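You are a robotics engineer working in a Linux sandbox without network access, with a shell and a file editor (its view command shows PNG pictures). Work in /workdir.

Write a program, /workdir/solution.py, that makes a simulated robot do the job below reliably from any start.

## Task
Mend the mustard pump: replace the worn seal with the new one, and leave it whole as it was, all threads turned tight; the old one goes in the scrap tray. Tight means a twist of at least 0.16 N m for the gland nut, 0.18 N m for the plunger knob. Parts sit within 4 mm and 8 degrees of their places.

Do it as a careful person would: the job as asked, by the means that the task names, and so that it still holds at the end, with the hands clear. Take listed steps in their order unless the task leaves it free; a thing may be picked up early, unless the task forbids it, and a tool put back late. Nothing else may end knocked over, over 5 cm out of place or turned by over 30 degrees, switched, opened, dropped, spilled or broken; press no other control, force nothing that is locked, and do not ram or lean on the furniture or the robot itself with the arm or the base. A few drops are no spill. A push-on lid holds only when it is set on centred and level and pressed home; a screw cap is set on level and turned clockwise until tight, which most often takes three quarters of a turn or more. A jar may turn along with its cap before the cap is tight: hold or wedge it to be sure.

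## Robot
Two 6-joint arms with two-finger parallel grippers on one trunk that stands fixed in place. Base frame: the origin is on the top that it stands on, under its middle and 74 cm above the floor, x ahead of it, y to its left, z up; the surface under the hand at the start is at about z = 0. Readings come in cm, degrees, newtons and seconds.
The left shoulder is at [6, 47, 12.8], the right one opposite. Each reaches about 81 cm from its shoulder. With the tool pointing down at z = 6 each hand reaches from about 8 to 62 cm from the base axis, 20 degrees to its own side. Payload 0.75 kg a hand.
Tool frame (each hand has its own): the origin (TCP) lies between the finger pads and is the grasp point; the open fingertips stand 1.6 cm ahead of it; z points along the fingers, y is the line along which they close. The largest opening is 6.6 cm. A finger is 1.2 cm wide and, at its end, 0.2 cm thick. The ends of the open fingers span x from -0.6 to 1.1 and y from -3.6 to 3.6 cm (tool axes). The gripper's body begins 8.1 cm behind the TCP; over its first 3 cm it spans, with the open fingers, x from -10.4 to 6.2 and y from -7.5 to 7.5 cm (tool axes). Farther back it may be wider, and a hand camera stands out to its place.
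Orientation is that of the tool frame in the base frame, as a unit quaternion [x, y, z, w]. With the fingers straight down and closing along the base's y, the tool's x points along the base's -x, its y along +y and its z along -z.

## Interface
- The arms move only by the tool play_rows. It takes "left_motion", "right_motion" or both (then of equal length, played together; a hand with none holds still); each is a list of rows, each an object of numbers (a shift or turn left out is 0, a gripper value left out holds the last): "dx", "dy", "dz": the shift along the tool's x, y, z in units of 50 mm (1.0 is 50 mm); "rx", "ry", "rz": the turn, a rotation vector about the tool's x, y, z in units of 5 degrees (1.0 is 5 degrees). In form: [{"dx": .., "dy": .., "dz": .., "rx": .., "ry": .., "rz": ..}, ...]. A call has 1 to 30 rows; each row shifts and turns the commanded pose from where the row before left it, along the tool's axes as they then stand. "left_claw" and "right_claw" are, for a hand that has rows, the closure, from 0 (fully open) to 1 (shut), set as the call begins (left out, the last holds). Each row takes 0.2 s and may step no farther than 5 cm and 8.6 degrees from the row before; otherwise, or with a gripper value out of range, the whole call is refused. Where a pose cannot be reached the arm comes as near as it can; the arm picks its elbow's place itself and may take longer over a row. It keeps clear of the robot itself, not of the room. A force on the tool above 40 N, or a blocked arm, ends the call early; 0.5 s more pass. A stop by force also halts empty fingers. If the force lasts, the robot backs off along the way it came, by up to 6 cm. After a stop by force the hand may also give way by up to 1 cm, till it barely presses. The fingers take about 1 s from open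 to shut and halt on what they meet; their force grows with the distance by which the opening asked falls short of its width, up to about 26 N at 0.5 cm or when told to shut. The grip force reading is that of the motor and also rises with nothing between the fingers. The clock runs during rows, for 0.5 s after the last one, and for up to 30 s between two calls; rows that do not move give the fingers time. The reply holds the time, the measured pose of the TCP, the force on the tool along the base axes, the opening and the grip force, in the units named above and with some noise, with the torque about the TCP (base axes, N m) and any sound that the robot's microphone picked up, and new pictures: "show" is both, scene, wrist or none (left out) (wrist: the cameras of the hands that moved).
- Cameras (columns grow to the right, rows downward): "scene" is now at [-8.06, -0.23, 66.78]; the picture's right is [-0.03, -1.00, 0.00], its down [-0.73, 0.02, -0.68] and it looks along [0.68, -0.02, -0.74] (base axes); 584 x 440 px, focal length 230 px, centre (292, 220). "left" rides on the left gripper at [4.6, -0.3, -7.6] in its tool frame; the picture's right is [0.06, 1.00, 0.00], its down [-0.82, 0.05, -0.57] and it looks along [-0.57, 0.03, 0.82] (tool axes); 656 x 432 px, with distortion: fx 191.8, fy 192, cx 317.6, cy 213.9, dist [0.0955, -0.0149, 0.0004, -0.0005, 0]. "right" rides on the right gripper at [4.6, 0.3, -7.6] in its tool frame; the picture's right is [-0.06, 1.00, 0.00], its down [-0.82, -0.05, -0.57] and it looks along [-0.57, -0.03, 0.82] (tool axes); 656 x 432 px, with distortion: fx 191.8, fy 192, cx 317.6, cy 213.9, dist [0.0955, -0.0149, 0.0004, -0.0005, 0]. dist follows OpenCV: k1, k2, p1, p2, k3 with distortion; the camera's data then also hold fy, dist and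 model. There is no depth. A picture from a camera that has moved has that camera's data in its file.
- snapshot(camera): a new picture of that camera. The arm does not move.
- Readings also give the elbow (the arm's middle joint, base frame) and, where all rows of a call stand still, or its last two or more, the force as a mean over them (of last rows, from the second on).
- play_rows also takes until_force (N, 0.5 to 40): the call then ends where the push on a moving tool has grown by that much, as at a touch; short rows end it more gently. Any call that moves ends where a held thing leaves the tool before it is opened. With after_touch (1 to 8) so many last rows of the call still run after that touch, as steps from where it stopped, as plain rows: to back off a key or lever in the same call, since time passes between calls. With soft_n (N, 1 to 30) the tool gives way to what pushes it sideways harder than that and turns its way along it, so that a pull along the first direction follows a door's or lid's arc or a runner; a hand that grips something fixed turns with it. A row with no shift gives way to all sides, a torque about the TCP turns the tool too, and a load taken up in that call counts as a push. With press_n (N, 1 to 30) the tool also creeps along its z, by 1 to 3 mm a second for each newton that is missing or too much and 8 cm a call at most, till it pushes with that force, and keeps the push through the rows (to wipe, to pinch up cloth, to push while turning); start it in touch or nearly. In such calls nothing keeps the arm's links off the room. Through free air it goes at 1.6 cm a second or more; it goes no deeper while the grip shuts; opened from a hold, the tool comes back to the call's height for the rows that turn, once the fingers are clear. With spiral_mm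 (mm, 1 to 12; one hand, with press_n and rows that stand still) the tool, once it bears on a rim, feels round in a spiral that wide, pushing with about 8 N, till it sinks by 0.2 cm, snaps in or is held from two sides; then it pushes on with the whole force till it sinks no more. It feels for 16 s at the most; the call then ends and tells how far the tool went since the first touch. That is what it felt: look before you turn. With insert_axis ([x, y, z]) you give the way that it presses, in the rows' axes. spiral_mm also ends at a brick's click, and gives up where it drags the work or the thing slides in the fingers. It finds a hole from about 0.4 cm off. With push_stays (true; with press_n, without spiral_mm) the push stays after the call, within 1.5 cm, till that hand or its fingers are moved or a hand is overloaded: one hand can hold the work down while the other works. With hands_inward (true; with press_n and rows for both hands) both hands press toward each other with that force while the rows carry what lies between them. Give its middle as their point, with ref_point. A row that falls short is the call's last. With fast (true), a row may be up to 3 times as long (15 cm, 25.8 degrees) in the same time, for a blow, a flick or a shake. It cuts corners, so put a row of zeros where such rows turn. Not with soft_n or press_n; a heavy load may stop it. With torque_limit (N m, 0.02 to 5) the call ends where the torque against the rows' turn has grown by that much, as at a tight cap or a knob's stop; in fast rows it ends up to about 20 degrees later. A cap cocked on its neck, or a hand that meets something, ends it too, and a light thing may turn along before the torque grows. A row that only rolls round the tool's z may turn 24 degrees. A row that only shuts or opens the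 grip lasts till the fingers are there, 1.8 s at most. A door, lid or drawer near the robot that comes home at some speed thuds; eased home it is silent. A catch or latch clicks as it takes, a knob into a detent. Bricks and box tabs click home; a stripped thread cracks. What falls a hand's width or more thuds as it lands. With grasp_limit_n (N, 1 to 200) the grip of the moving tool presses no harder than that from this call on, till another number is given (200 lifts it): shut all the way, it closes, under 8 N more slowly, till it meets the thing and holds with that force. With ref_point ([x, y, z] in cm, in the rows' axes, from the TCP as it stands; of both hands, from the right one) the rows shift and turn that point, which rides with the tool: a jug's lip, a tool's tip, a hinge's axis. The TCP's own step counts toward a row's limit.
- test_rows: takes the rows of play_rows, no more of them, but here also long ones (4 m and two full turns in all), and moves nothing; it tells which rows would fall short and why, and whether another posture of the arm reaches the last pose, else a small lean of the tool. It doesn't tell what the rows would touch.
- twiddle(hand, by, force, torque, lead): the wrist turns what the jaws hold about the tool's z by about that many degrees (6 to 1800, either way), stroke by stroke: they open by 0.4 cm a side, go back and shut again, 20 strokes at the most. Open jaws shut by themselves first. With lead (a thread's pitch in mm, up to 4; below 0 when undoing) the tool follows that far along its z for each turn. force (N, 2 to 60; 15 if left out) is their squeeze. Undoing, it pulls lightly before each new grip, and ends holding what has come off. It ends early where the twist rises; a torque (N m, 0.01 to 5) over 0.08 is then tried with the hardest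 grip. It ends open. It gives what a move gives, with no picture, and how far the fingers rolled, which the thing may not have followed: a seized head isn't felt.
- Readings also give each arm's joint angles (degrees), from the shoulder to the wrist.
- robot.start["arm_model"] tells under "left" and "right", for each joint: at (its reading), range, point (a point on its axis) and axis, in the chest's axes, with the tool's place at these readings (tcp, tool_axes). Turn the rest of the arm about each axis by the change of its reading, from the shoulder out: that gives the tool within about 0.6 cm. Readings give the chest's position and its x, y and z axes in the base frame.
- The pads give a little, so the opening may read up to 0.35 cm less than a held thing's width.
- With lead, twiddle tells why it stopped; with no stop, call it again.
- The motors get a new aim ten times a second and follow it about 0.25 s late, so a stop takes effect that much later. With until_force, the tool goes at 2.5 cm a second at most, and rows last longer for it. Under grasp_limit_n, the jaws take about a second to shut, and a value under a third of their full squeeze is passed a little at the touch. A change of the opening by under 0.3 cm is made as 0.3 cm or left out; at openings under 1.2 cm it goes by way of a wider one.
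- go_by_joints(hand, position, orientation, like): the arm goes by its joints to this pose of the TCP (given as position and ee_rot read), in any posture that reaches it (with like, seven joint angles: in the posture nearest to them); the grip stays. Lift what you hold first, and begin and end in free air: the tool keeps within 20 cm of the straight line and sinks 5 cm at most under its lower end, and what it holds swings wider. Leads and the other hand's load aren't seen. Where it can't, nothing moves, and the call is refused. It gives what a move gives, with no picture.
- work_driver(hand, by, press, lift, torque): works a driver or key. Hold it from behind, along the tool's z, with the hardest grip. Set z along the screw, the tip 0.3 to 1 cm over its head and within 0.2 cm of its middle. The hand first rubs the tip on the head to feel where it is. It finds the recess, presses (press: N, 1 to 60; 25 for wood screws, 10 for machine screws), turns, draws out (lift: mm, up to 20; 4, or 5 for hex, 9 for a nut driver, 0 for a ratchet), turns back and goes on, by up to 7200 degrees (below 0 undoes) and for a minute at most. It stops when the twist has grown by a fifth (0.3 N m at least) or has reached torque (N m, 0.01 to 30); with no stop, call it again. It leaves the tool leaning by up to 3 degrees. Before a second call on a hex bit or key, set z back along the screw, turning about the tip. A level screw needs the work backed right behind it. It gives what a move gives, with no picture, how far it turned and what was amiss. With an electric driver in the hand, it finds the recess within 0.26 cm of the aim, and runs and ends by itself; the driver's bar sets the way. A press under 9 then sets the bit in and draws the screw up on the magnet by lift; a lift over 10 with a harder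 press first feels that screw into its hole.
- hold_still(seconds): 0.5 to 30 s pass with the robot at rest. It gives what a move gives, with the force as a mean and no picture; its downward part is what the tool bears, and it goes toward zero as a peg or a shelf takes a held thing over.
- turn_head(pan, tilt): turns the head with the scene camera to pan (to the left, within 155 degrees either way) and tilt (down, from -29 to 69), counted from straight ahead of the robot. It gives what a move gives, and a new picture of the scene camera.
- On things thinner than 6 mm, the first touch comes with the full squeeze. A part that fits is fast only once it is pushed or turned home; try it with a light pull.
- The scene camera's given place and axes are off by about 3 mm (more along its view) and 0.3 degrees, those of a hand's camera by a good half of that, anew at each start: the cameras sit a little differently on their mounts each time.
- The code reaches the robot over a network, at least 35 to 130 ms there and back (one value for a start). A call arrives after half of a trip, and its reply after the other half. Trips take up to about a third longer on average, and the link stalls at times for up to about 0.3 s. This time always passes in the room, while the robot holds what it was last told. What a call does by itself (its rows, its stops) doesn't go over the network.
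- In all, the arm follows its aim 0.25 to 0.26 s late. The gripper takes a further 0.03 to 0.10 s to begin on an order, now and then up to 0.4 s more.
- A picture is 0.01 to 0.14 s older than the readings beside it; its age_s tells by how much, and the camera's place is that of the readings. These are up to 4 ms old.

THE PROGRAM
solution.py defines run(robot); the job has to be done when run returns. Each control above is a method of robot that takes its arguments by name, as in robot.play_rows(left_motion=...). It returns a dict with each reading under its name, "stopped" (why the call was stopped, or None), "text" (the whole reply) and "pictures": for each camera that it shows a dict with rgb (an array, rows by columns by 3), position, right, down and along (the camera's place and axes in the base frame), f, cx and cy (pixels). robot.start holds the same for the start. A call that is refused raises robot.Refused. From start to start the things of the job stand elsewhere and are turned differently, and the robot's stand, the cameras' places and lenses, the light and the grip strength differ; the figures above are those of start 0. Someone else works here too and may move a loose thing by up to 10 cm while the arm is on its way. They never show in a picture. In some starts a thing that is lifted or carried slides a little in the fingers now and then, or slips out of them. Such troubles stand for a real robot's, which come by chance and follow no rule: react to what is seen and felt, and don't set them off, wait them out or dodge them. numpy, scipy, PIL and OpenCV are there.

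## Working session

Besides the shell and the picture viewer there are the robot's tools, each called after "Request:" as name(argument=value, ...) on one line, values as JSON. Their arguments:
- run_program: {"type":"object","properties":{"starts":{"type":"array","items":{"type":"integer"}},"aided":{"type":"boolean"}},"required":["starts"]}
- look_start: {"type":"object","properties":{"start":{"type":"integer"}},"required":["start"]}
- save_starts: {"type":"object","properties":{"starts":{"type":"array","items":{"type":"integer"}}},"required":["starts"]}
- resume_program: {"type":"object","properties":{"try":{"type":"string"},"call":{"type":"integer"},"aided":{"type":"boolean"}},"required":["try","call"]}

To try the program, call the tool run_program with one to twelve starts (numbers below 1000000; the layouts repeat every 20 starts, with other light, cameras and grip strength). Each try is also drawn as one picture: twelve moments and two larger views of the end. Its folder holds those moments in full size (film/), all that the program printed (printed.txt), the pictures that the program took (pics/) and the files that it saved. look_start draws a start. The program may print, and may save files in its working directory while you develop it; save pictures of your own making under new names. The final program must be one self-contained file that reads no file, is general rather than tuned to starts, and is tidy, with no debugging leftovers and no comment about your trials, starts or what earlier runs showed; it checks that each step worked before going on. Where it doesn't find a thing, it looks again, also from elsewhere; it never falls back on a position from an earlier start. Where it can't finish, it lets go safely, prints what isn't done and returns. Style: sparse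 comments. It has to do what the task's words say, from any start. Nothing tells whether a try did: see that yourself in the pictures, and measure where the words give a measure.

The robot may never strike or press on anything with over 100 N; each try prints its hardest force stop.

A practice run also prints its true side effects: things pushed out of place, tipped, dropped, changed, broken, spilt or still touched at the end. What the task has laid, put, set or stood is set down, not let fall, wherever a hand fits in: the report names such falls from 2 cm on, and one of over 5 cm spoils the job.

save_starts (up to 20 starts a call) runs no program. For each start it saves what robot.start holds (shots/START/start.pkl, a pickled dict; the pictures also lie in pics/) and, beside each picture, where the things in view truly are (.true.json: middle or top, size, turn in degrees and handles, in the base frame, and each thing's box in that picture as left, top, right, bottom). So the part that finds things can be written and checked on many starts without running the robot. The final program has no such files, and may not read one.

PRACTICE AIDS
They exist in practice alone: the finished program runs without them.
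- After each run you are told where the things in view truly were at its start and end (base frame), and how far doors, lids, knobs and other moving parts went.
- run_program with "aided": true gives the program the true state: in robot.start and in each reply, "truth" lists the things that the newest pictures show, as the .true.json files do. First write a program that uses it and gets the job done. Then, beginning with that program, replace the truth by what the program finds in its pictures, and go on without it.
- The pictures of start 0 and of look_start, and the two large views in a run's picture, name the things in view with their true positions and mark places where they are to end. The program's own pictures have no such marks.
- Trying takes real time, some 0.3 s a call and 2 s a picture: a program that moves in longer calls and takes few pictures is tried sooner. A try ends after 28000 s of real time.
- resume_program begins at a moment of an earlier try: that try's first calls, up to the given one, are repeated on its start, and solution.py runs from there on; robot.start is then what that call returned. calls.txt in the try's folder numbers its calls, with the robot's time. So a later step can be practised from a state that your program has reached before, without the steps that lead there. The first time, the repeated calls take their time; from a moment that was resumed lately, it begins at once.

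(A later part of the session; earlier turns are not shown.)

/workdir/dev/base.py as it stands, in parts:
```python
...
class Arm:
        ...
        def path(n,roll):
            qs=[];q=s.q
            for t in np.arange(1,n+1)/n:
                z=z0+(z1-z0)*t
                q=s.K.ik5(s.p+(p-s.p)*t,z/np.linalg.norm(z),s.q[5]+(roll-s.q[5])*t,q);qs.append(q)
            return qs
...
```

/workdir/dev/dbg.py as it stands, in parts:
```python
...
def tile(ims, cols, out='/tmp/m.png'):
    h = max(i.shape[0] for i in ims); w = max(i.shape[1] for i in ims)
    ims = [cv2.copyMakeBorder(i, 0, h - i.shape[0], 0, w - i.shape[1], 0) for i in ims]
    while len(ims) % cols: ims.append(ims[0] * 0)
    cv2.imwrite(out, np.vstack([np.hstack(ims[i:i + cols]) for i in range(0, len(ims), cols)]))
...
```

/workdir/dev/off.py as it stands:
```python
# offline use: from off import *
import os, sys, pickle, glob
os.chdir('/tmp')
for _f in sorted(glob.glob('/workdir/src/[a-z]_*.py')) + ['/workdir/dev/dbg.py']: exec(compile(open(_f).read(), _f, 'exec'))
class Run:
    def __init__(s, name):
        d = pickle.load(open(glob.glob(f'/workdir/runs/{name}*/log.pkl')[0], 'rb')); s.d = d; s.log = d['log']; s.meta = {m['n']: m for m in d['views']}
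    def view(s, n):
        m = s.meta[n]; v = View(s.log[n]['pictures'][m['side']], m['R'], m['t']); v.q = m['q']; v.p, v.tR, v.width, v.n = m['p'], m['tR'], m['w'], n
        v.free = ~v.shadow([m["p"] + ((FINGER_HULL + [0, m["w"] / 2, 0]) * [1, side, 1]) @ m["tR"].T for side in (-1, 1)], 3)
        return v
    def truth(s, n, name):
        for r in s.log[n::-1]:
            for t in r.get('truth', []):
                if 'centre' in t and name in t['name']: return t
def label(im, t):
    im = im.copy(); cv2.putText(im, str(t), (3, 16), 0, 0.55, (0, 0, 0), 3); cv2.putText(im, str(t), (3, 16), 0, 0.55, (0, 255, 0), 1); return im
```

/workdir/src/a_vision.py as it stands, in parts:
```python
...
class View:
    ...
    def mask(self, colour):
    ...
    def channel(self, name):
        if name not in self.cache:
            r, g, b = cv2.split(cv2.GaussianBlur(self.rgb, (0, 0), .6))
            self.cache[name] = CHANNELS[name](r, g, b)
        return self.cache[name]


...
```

```bash
cd /workdir && cut -c1-220 runs/027_start22/dbg.txt; cat > /tmp/v4.py <<'E'
import sys; sys.path.insert(0,'/workdir/dev')
from off import *
r=Run(sys.argv[1])
ims=[]
for n in sorted(r.meta):
    v=r.view(n); ims.append(label(cv2.resize(v.rgb.astype(np.uint8)[80:270,220:420,::-1],None,fx=1.1,fy=1.1,interpolation=cv2.INTER_CUBIC),n))
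tile(ims,8)
E
python3 /tmp/v4.py 027
```

```text
> pick (left, spring)
 > find (left, spring)
   2 t343 open(3.69) ->  p [11.59 17.64  6.83] r 132 w 3.74 Fz 3.5 Tz 0.13
   3 t344 examine(view3) -> True [at [15.3  13.55  2.  ] [0. 0. 1.]] T[15.8, 13.9, 2.0]/0/174.0
  3 t344 hover() -> [  92.57    5.46  149.8  -118.5    36.68  150.67] [at [15.3  13.55  2.  ] [0. 0. 1.]] T[15.8, 13.9, 2.0]/0/174.0
 7 t352 close_on([15.3  13.55  2.  ], [0. 0. 1.], 10) ->  [held [0.25 0.   0.51] -52] T[15.7, 13.8, 2.1]/1/167.0 p [15.04 13.65  2.51] r 150 w 2.05 Fz 4.5 Tz -0.03
> set_down (left, [20])
 8 t353 stance([20]) -> [ 88.66  15.83 124.3  -53.01  52.1  -55.23] [held [0.25 0.   0.51] 38] T[15.4, 13.7, 6.5]/1/166.0
 11 t372 see_load(view11) -> 0.62 [held [-0.35  0.16  0.61] 38] T[19.6, 14.2, 4.7]/90/90.0
 13 touch to [19.4  14.16  1.82] err [ 0.05 -0.03  0.13] Fz 3.2
 15 t378 open(3.69) ->  p [19.51 14.09  2.  ] r -56 w 3.65 Fz -4.1 Tz -0.08
 17 t380 examine(view17) -> True [at [19.4  13.75  1.1 ] [-1.  0.  0.]] T[19.9, 14.1, 1.1]/90/90.0
SHOT 19 spring [-1.  0.  0.]  T[19.9, 14.1, 1.1]/90/90.0
SHOT 21 spring [-1.  0.  0.]  T[19.9, 14.1, 1.1]/90/90.0
SHOT 23 spring [-1.  0.  0.]  T[19.9, 14.1, 1.1]/90/90.0
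SHOT 25 spring [-1.  0.  0.]  T[19.9, 14.1, 1.1]/90/90.0
> pick (left, bush)
 > find (left, bush)
   28 t413 open(4.03) ->  p [24.97 16.16  4.76] r -62 w 4.06 Fz 3.5 Tz 0.2
   29 t414 examine(view29) -> True [at [28.7  16.65  0.6 ] [0. 0. 1.]] T[29.2, 17.0, 0.6]/0/67.0
  29 t414 hover() -> [ 73.54  16.88 121.91 -54.41  50.31 -59.21] [at [28.7  16.65  0.6 ] [0. 0. 1.]] T[29.2, 17.0, 0.6]/0/67.0
 32 t420 close_on([28.7  16.65  0.6 ], [0. 0. 1.], 10) ->  [held [ 0.2  -0.    1.47] 38] T[29.2, 17.0, 0.6]/0/67.0 p [27.66 16.41  1.63] r -59 w 2.43 Fz 6.9 Tz 0.05
> set_down (left, [20])
 33 t421 stance([20]) -> [   8.88   23.99  116.84   67.58   56.19 -132.5 ] [held [ 0.2  -0.    1.47] -52] T[29.1, 16.9, 4.9]/0/67.0
 36 t435 see_load(view36) -> 1.00 [held [0.45 0.01 1.38] -52] T[42.5, 25.5, 5.1]/91/-178.0
 38 touch to [42.   25.31  2.19] err [ 0.04 -0.02  0.18] Fz 8.4
 40 t440 open(4.03) ->  p [42.05 25.25  2.37] r -134 w 4.06 Fz -2.4 Tz 0.26
 42 t442 examine(view42) -> True [at [42.1  24.75  1.3 ] [0. 1. 0.]] T[42.6, 25.1, 1.3]/90/-179.0
SHOT 44 bush [0. 1. 0.]  T[42.6, 25.1, 1.3]/90/-179.0
SHOT 46 bush [0. 1. 0.]  T[42.6, 25.1, 1.3]/90/-179.0
SHOT 48 bush [0. 1. 0.]  T[42.6, 25.1, 1.3]/90/-179.0
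SHOT 50 bush [0. 1. 0.]  T[42.6, 25.1, 1.3]/90/-179.0
> pick (left, gland nut)
 > find (left, gland nut)
   53 t476 open(5.81) ->  p [50.28 20.16  6.99] r -118 w 5.79 Fz -0.8 Tz 0.19
   54 t477 examine(view54) -> True [at [46.6  15.65  1.9 ] [0. 0. 1.]] T[47.1, 16.0, 1.9]/0/-145.0
  54 t477 hover() -> [  20.32   51.09   63.05   46.15   89.26 -121.76] [at [46.6  15.65  1.9 ] [0. 0. 1.]] T[47.1, 16.0, 1.9]/0/-145.0
 58 t483 close_on([46.6  15.65  1.9 ], [0. 0. 1.], 20) ->  [held [0.15 0.   0.48] -52] T[47.0, 16.1, 1.9]/0/-144.0 p [46.77 15.88  2.31] r -122 w 4.19 Fz 3.2 Tz -0.02
> set_down (left, [20])
 59 t484 stance([20]) -> [ 93.65  10.66 129.63 -35.52  67.11 -36.2 ] [held [0.15 0.   0.48] 38] T[46.9, 16.1, 5.9]/0/-145.0
 62 t499 see_load(view62) -> 0.97 [held [-0.01  0.02  0.56] 38] T[15.3, 22.6, 6.0]/91/118.0
 64 touch to [14.7  22.85  2.32] err [ 0.04 -0.07  0.46] Fz 17.4
 66 t505 open(5.81) ->  p [14.73 22.78  2.77] r -35 w 5.79 Fz -5.1 Tz 0.11
 68 t507 examine(view68) -> True [at [14.9  22.65  2.2 ] [-0.86 -0.51 -0.  ]] T[15.4, 23.0, 2.2]/90/121.0
SHOT 70 gland nut [-0.86 -0.51 -0.  ]  T[15.4, 23.0, 2.2]/90/121.0
SHOT 72 gland nut [-0.86 -0.51 -0.  ]  T[15.4, 23.0, 2.2]/90/121.0
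SHOT 74 gland nut [-0.86 -0.51 -0.  ]  T[15.4, 23.0, 2.2]/90/121.0
SHOT 76 gland nut [-0.86 -0.51 -0.  ]  T[15.4, 23.0, 2.2]/90/121.0
> pick (left, gland nut)
 > find (left, gland nut)
   80 t546 examine(view80) -> True [at [14.9  22.65  2.2 ] [-0.86 -0.51 -0.  ]] T[15.4, 23.0, 2.2]/90/121.0
  80 t546 hover() -> [  35.22   12.86  135.81   48.6    68.91 -150.52] [at [14.9  22.65  2.2 ] [-0.86 -0.51 -0.  ]] T[15.4, 23.0, 2.2]/90/121.0
 83 t550 close_on([14.9  22.65  2.2 ], [-0.86 -0.51 -0.  ], 20) ->  [held [ 0.41 -0.    0.47] -52] T[15.4, 22.9, 2.2]/90/122.0 p [15.01 22.71  2.81] r -151 w 4.19 Fz 4.2 Tz -0.22
> set_down (left, [20])
 84 t551 stance([20]) -> [ 93.96  11.45 129.54 -35.52  66.64 -35.6 ] [held [ 0.41 -0.    0.47] 38] T[15.5, 22.9, 6.4]/91/119.0
 87 t566 see_load(view87) -> 1.00 [held [0.32 0.01 0.64] 38] T[15.7, 22.8, 5.9]/177/47.0
 90 touch to [14.43 22.69  1.95] err [-0.03 -0.09  0.49] Fz 19.9
 92 t572 open(5.81) ->  p [14.38 22.57  2.49] r -34 w 5.79 Fz -3.1 Tz -0.17
 94 t575 examine(view94) -> True [at [14.7  22.85  1.9 ] [-0. -0. -1.]] T[15.2, 23.2, 1.9]/180/47.0
SHOT 96 gland nut [-0. -0. -1.]  T[15.2, 23.2, 1.9]/180/47.0
SHOT 98 gland nut [-0. -0. -1.]  T[15.2, 23.2, 1.9]/180/47.0
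SHOT 100 gland nut [-0. -0. -1.]  T[15.2, 23.2, 1.9]/180/47.0
SHOT 102 gland nut [-0. -0. -1.]  T[15.2, 23.2, 1.9]/180/47.0
> pick (left, plunger knob)
 > find (left, plunger knob)
   105 t612 examine(view105) -> True [at [37.5  17.15  1.1 ] [0. 0. 1.]] T[38.0, 17.5, 1.1]/0/-143.0
  105 t612 hover() -> [  25.34   44.14   77.94   38.74   92.86 -136.73] [at [37.5  17.15  1.1 ] [0. 0. 1.]] T[38.0, 17.5, 1.1]/0/-143.0
 109 t618 close_on([37.5  17.15  1.1 ], [0. 0. 1.], 20) ->  [held [ 0.44 -0.    0.97] -52] T[38.0, 17.5, 1.1]/0/-143.0 p [37.92 17.4   2.04] r -137 w 4.1 Fz -0.8 Tz 0.06
> set_down (left, [20])
 110 t619 stance([20]) -> [35.93 46.08 65.76 19.77 99.62 32.61] [held [ 0.44 -0.    0.97] 38] T[38.0, 17.5, 1.1]/0/-143.0
 112 t632 see_load(view112) -> 0.73 [held [0.3  0.03 1.09] 38] T[38.0, 17.5, 1.1]/0/-143.0
 114 touch to [36.91 15.47  2.43] err [ 0.   -0.08  0.37] Fz 8.5
 116 t638 open(5.63) ->  p [36.95 15.41  2.78] r 33 w 5.66 Fz -2.1 Tz -0.04
 118 t640 examine(view118) -> True [at [37.5  17.15  1.1 ] [1.   0.01 0.  ]] T[38.0, 17.5, 1.1]/0/-143.0
SHOT 120 plunger knob [1.   0.01 0.  ]  T[38.0, 17.5, 1.1]/0/-143.0
SHOT 122 plunger knob [1.   0.01 0.  ]  T[38.0, 17.5, 1.1]/0/-143.0
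SHOT 124 plunger knob [1.   0.01 0.  ]  T[38.0, 17.5, 1.1]/0/-143.0
SHOT 126 plunger knob [1.   0.01 0.  ]  T[38.0, 17.5, 1.1]/0/-143.0
== checkpoint lying call 126
> survey ()
> fetch (left, spring)
 > pick (left, spring)
  > find (left, spring)
    131 t676 open(3.69) ->  p [15.05 12.42  6.13] r -59 w 3.58 Fz 2.2 Tz -0.22
    132 t677 examine(view132) -> True [at [19.4  13.75  1.1 ] [-1.  0.  0.]] T[19.9, 14.1, 1.1]/90/90.0
   132 t677 hover() -> [ 89.01  15.74 123.8  -52.6   52.53 -55.75] [at [19.4  13.75  1.1 ] [-1.  0.  0.]] T[19.9, 14.1, 1.1]/90/90.0
  136 t683 close_on([19.4  13.75  1.1 ], [-1.  0.  0.], 10) ->  [held [ 0.24 -0.    0.94] -52] T[19.9, 14.1, 1.1]/90/90.0 p [18.62 13.29  1.69] r -56 w 2.14 Fz 10.5 Tz 0.16
 > set_down (left, [20])
  137 t685 stance([20]) -> [  13.84   48.5    67.75   47.59   85.46 -121.23] [held [ 0.24 -0.    0.94] -52] T[19.9, 14.1, 1.1]/90/90.0
  140 t698 see_load(view140) -> 0.48 [held [0.28 0.12 0.75] -44] T[19.9, 14.1, 1.1]/90/90.0
  140 t698 stance([20]) -> [  16.03   45.25   69.84   41.27   81.02 -118.19] [held [0.28 0.12 0.75] -44] T[19.9, 14.1, 1.1]/90/90.0
  142 t704 see_load(view142) -> 0.62 [held [0.29 0.06 1.34] -62] T[19.9, 14.1, 1.1]/90/90.0
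  142 t704 stance([20]) -> [  13.51   48.14   67.56   47.47   86.06 -121.02] [held [0.29 0.06 1.34] -62] T[19.9, 14.1, 1.1]/90/90.0
  144 t710 see_load(view144) -> 0.45 [held [0.29 0.06 1.34] -62] T[19.9, 14.1, 1.1]/90/90.0
  146 touch to [49.89 20.79  2.9 ] err [-0.06  0.01  0.09] Fz 5.0
  148 t715 open(3.69) ->  p [49.81 20.82  3.  ] r -122 w 3.74 Fz -1.9 Tz 0.18
  150 t718 examine(view150) -> True [at [19.4  13.75  1.1 ] [0. 0. 1.]] T[19.9, 14.1, 1.1]/90/90.0
 > pick (left, spring)
  > find (left, spring)
    152 t727 examine(view152) -> True [at [19.4  13.75  1.1 ] [0. 0. 1.]] T[19.9, 14.1, 1.1]/90/90.0
   152 t727 hover() -> [  68.06   13.    116.48   -1.81   50.41 -162.85] [at [19.4  13.75  1.1 ] [0. 0. 1.]] T[19.9, 14.1, 1.1]/90/90.0
   158 t740 open(3.69) ->  p [18.79 13.7   1.8 ] r -162 w 3.68 Fz 0.6 Tz 0.06
  !! close_on: the fingers closed to 0.03 cm, which is not the spring
 !! pick: the fingers closed to 0.03 cm, which is not the spring
!! fetch: the fingers closed to 0.03 cm, which is not the spring
```

View /tmp/m.png

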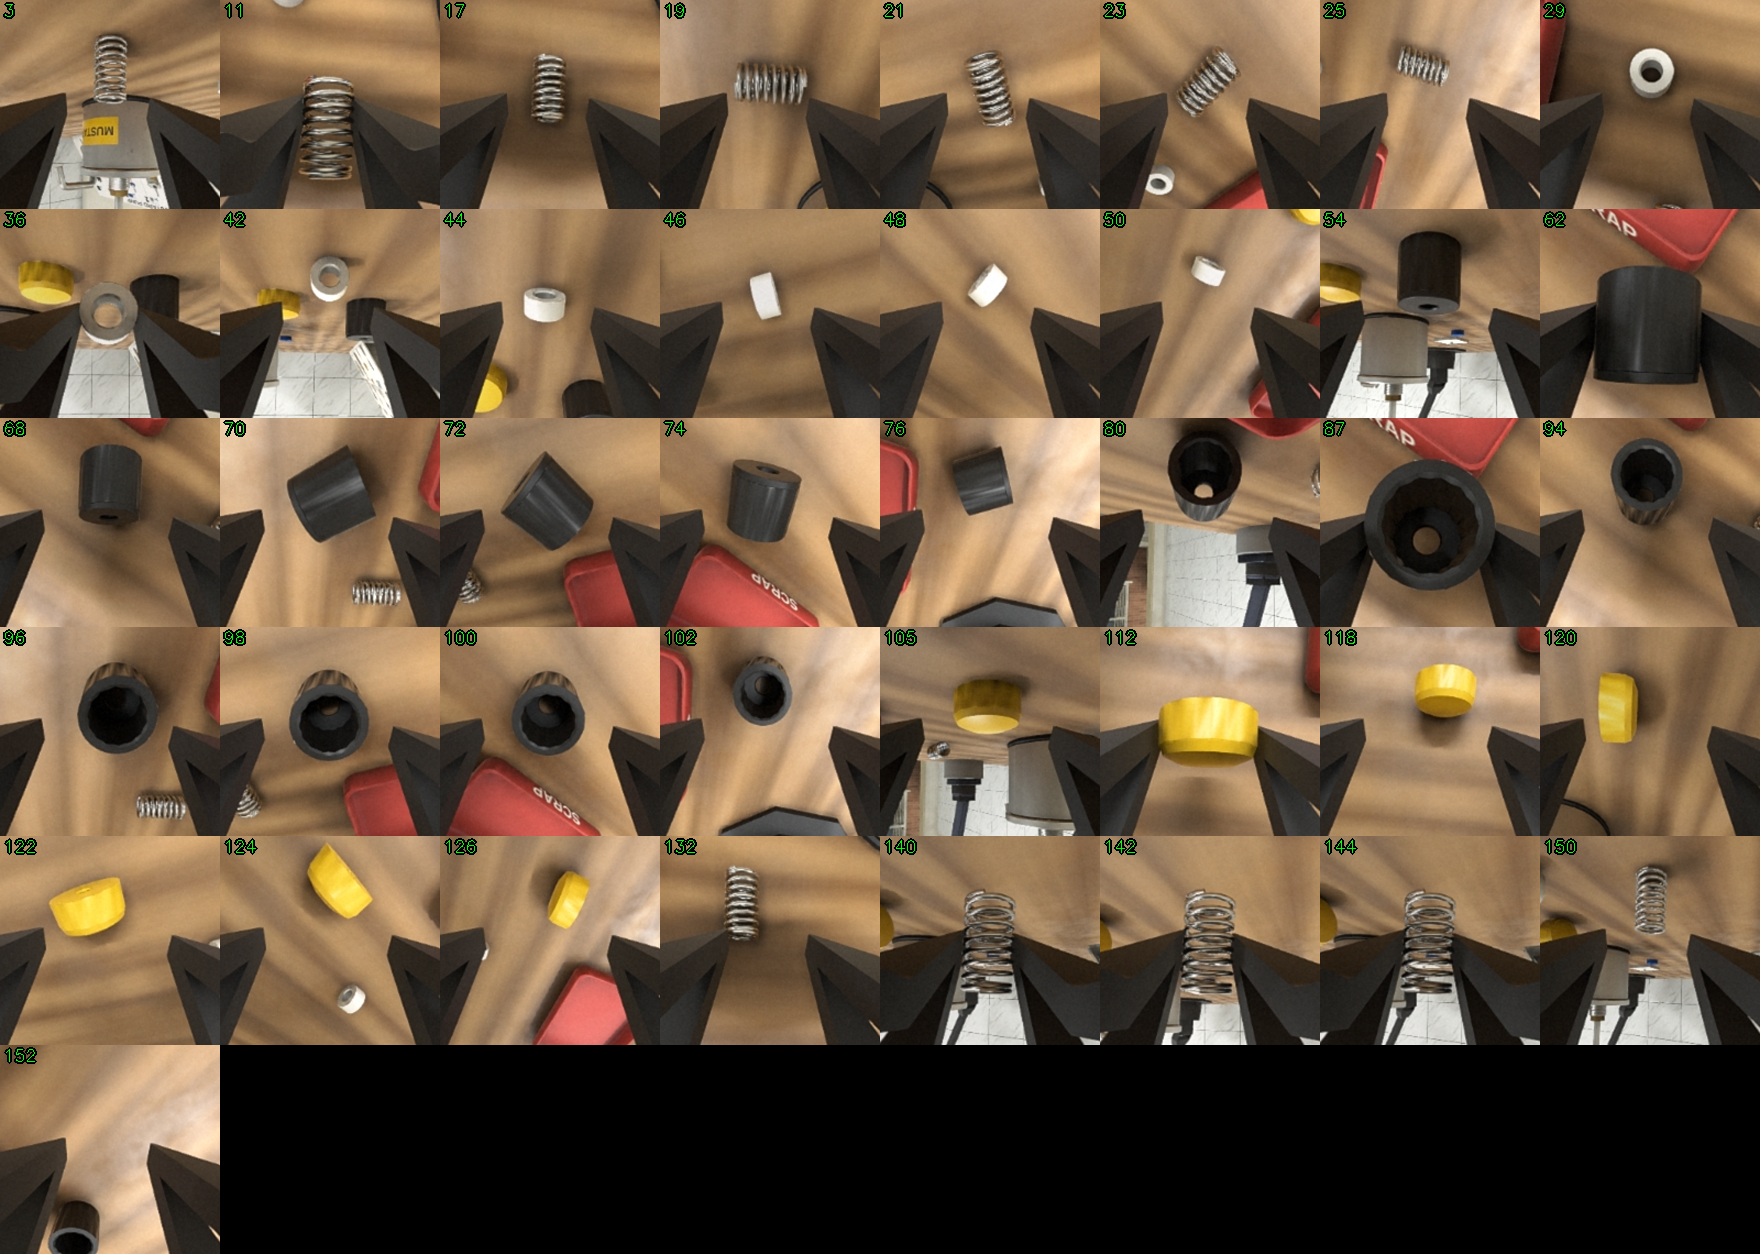

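```bash
cd /workdir && cat > /tmp/v5.py <<'E'
import sys; sys.path.insert(0,'/workdir/dev')
from off import *
R={k:Run(k) for k in ('023','027')}
ims=[]
crop=lambda a: a[80:270,220:420]
for k,n in [('023',99),('023',105),('023',372),('027',3),('027',11),('027',17),('027',19),('027',25),('027',140)]:
    v=R[k].view(n); g=v.channel('grey'); 
    c=cv2.morphologyEx(g,cv2.MORPH_CLOSE,cv2.getStructuringElement(2,(11,11)))
    show=lambda x: cv2.cvtColor(np.clip((x+14)*16,0,255).astype(np.uint8),8)
    ims.append([label(crop(v.rgb.astype(np.uint8)[...,::-1]),n),crop(show(g)),crop(show(c)),crop(cv2.cvtColor(v.mask('grey').astype(np.uint8)*255,8))])
for k,n,col in [('023',181,'white'),('023',188,'white'),('027',29,'white'),('027',36,'white'),('027',42,'white'),('027',46,'white'),('027',94,'black'),('027',80,'black'),('023',172,'black')]:
    v=R[k].view(n); g=v.channel('white' if col=='white' else 'dark'); g=g-np.median(crop(g))
    show=lambda x: cv2.cvtColor(np.clip((x+5)*14,0,255).astype(np.uint8),8)
    ims.append([label(crop(v.rgb.astype(np.uint8)[...,::-1]),n),crop(show(g)),crop(cv2.cvtColor((~v.mask('wood')&v.free).astype(np.uint8)*255,8)),crop(cv2.cvtColor(v.mask(col).astype(np.uint8)*255,8))])
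tile([np.vstack(i) for i in ims],9)
E
python3 /tmp/v5.py
```

```text
(no output)
```

View /tmp/m.png

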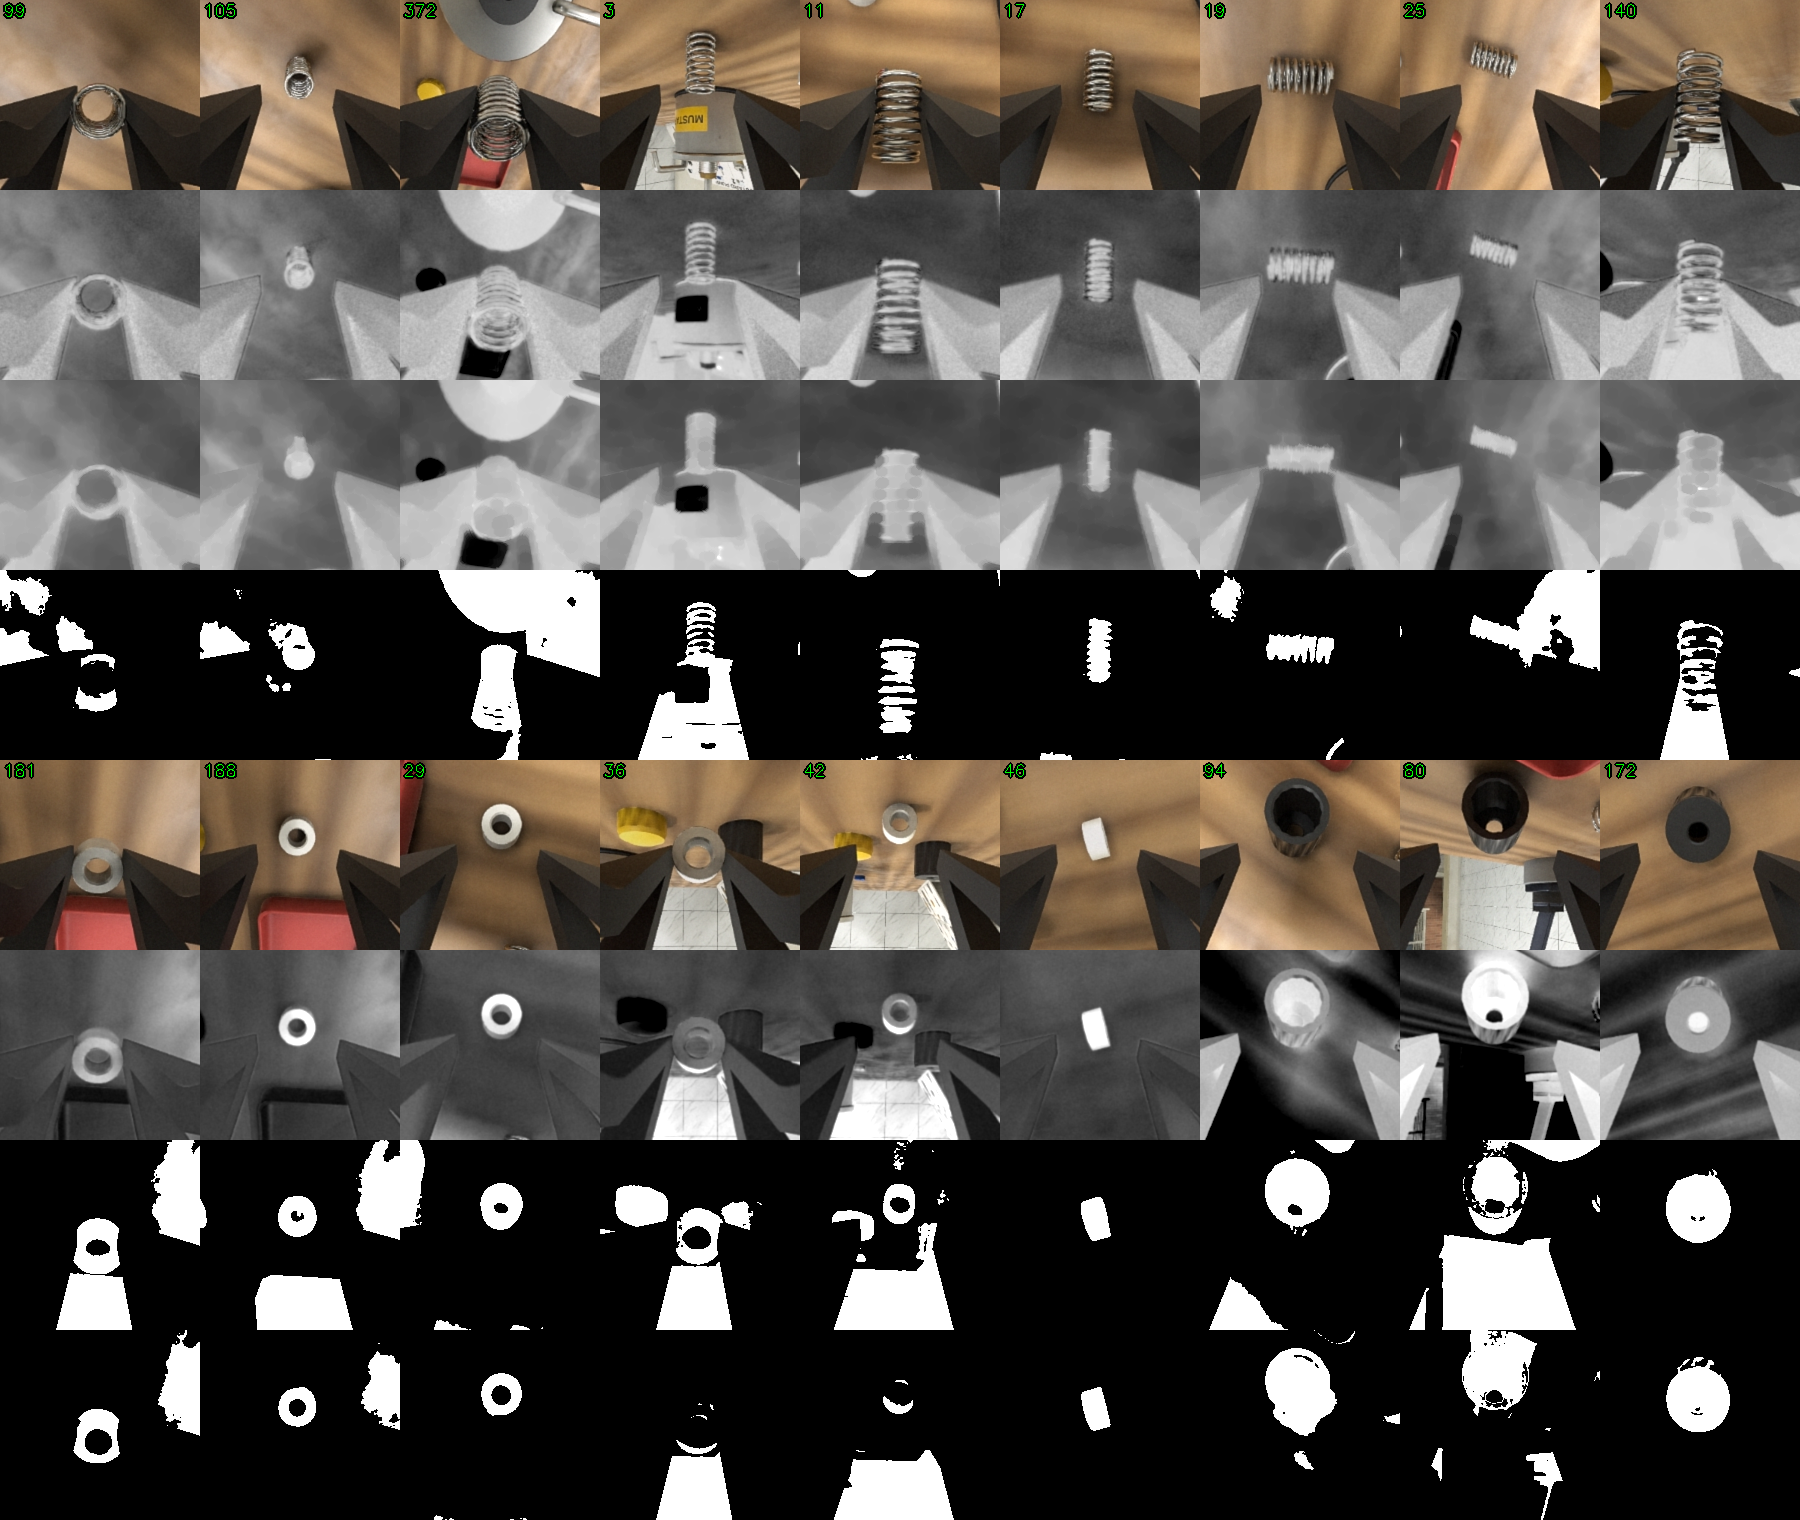

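```bash
cd /workdir && cat > /tmp/v5.py <<'E'
import sys; sys.path.insert(0,'/workdir/dev')
from off import *
R={k:Run(k) for k in ('023','027')}
ims=[]
crop=lambda a: a[80:270,220:420]
def coil(v,k,k2):
    r,g,b=cv2.split(cv2.GaussianBlur(v.rgb,(0,0),.6)); L=np.log((r+g+b)/3+25); K=cv2.getStructuringElement(2,(k,k))
    t=cv2.morphologyEx(L,cv2.MORPH_CLOSE,K)-cv2.morphologyEx(L,cv2.MORPH_OPEN,K)
    return cv2.morphologyEx(np.minimum(t,.5),cv2.MORPH_CLOSE,cv2.getStructuringElement(2,(k2,k2)))
for k,n in [('023',99),('023',105),('023',372),('027',3),('027',11),('027',17),('027',19),('027',25),('027',140)]:
    v=R[k].view(n)
    show=lambda x: cv2.cvtColor(np.clip(x*500,0,255).astype(np.uint8),8)
    ims.append([label(crop(v.rgb.astype(np.uint8)[...,::-1]),n)]+[crop(show(coil(v,*a))) for a in ((5,9),(7,9),(9,5),(11,5))])
tile([np.vstack(i) for i in ims],9)
E
python3 /tmp/v5.py
```

```text
(no output)
```

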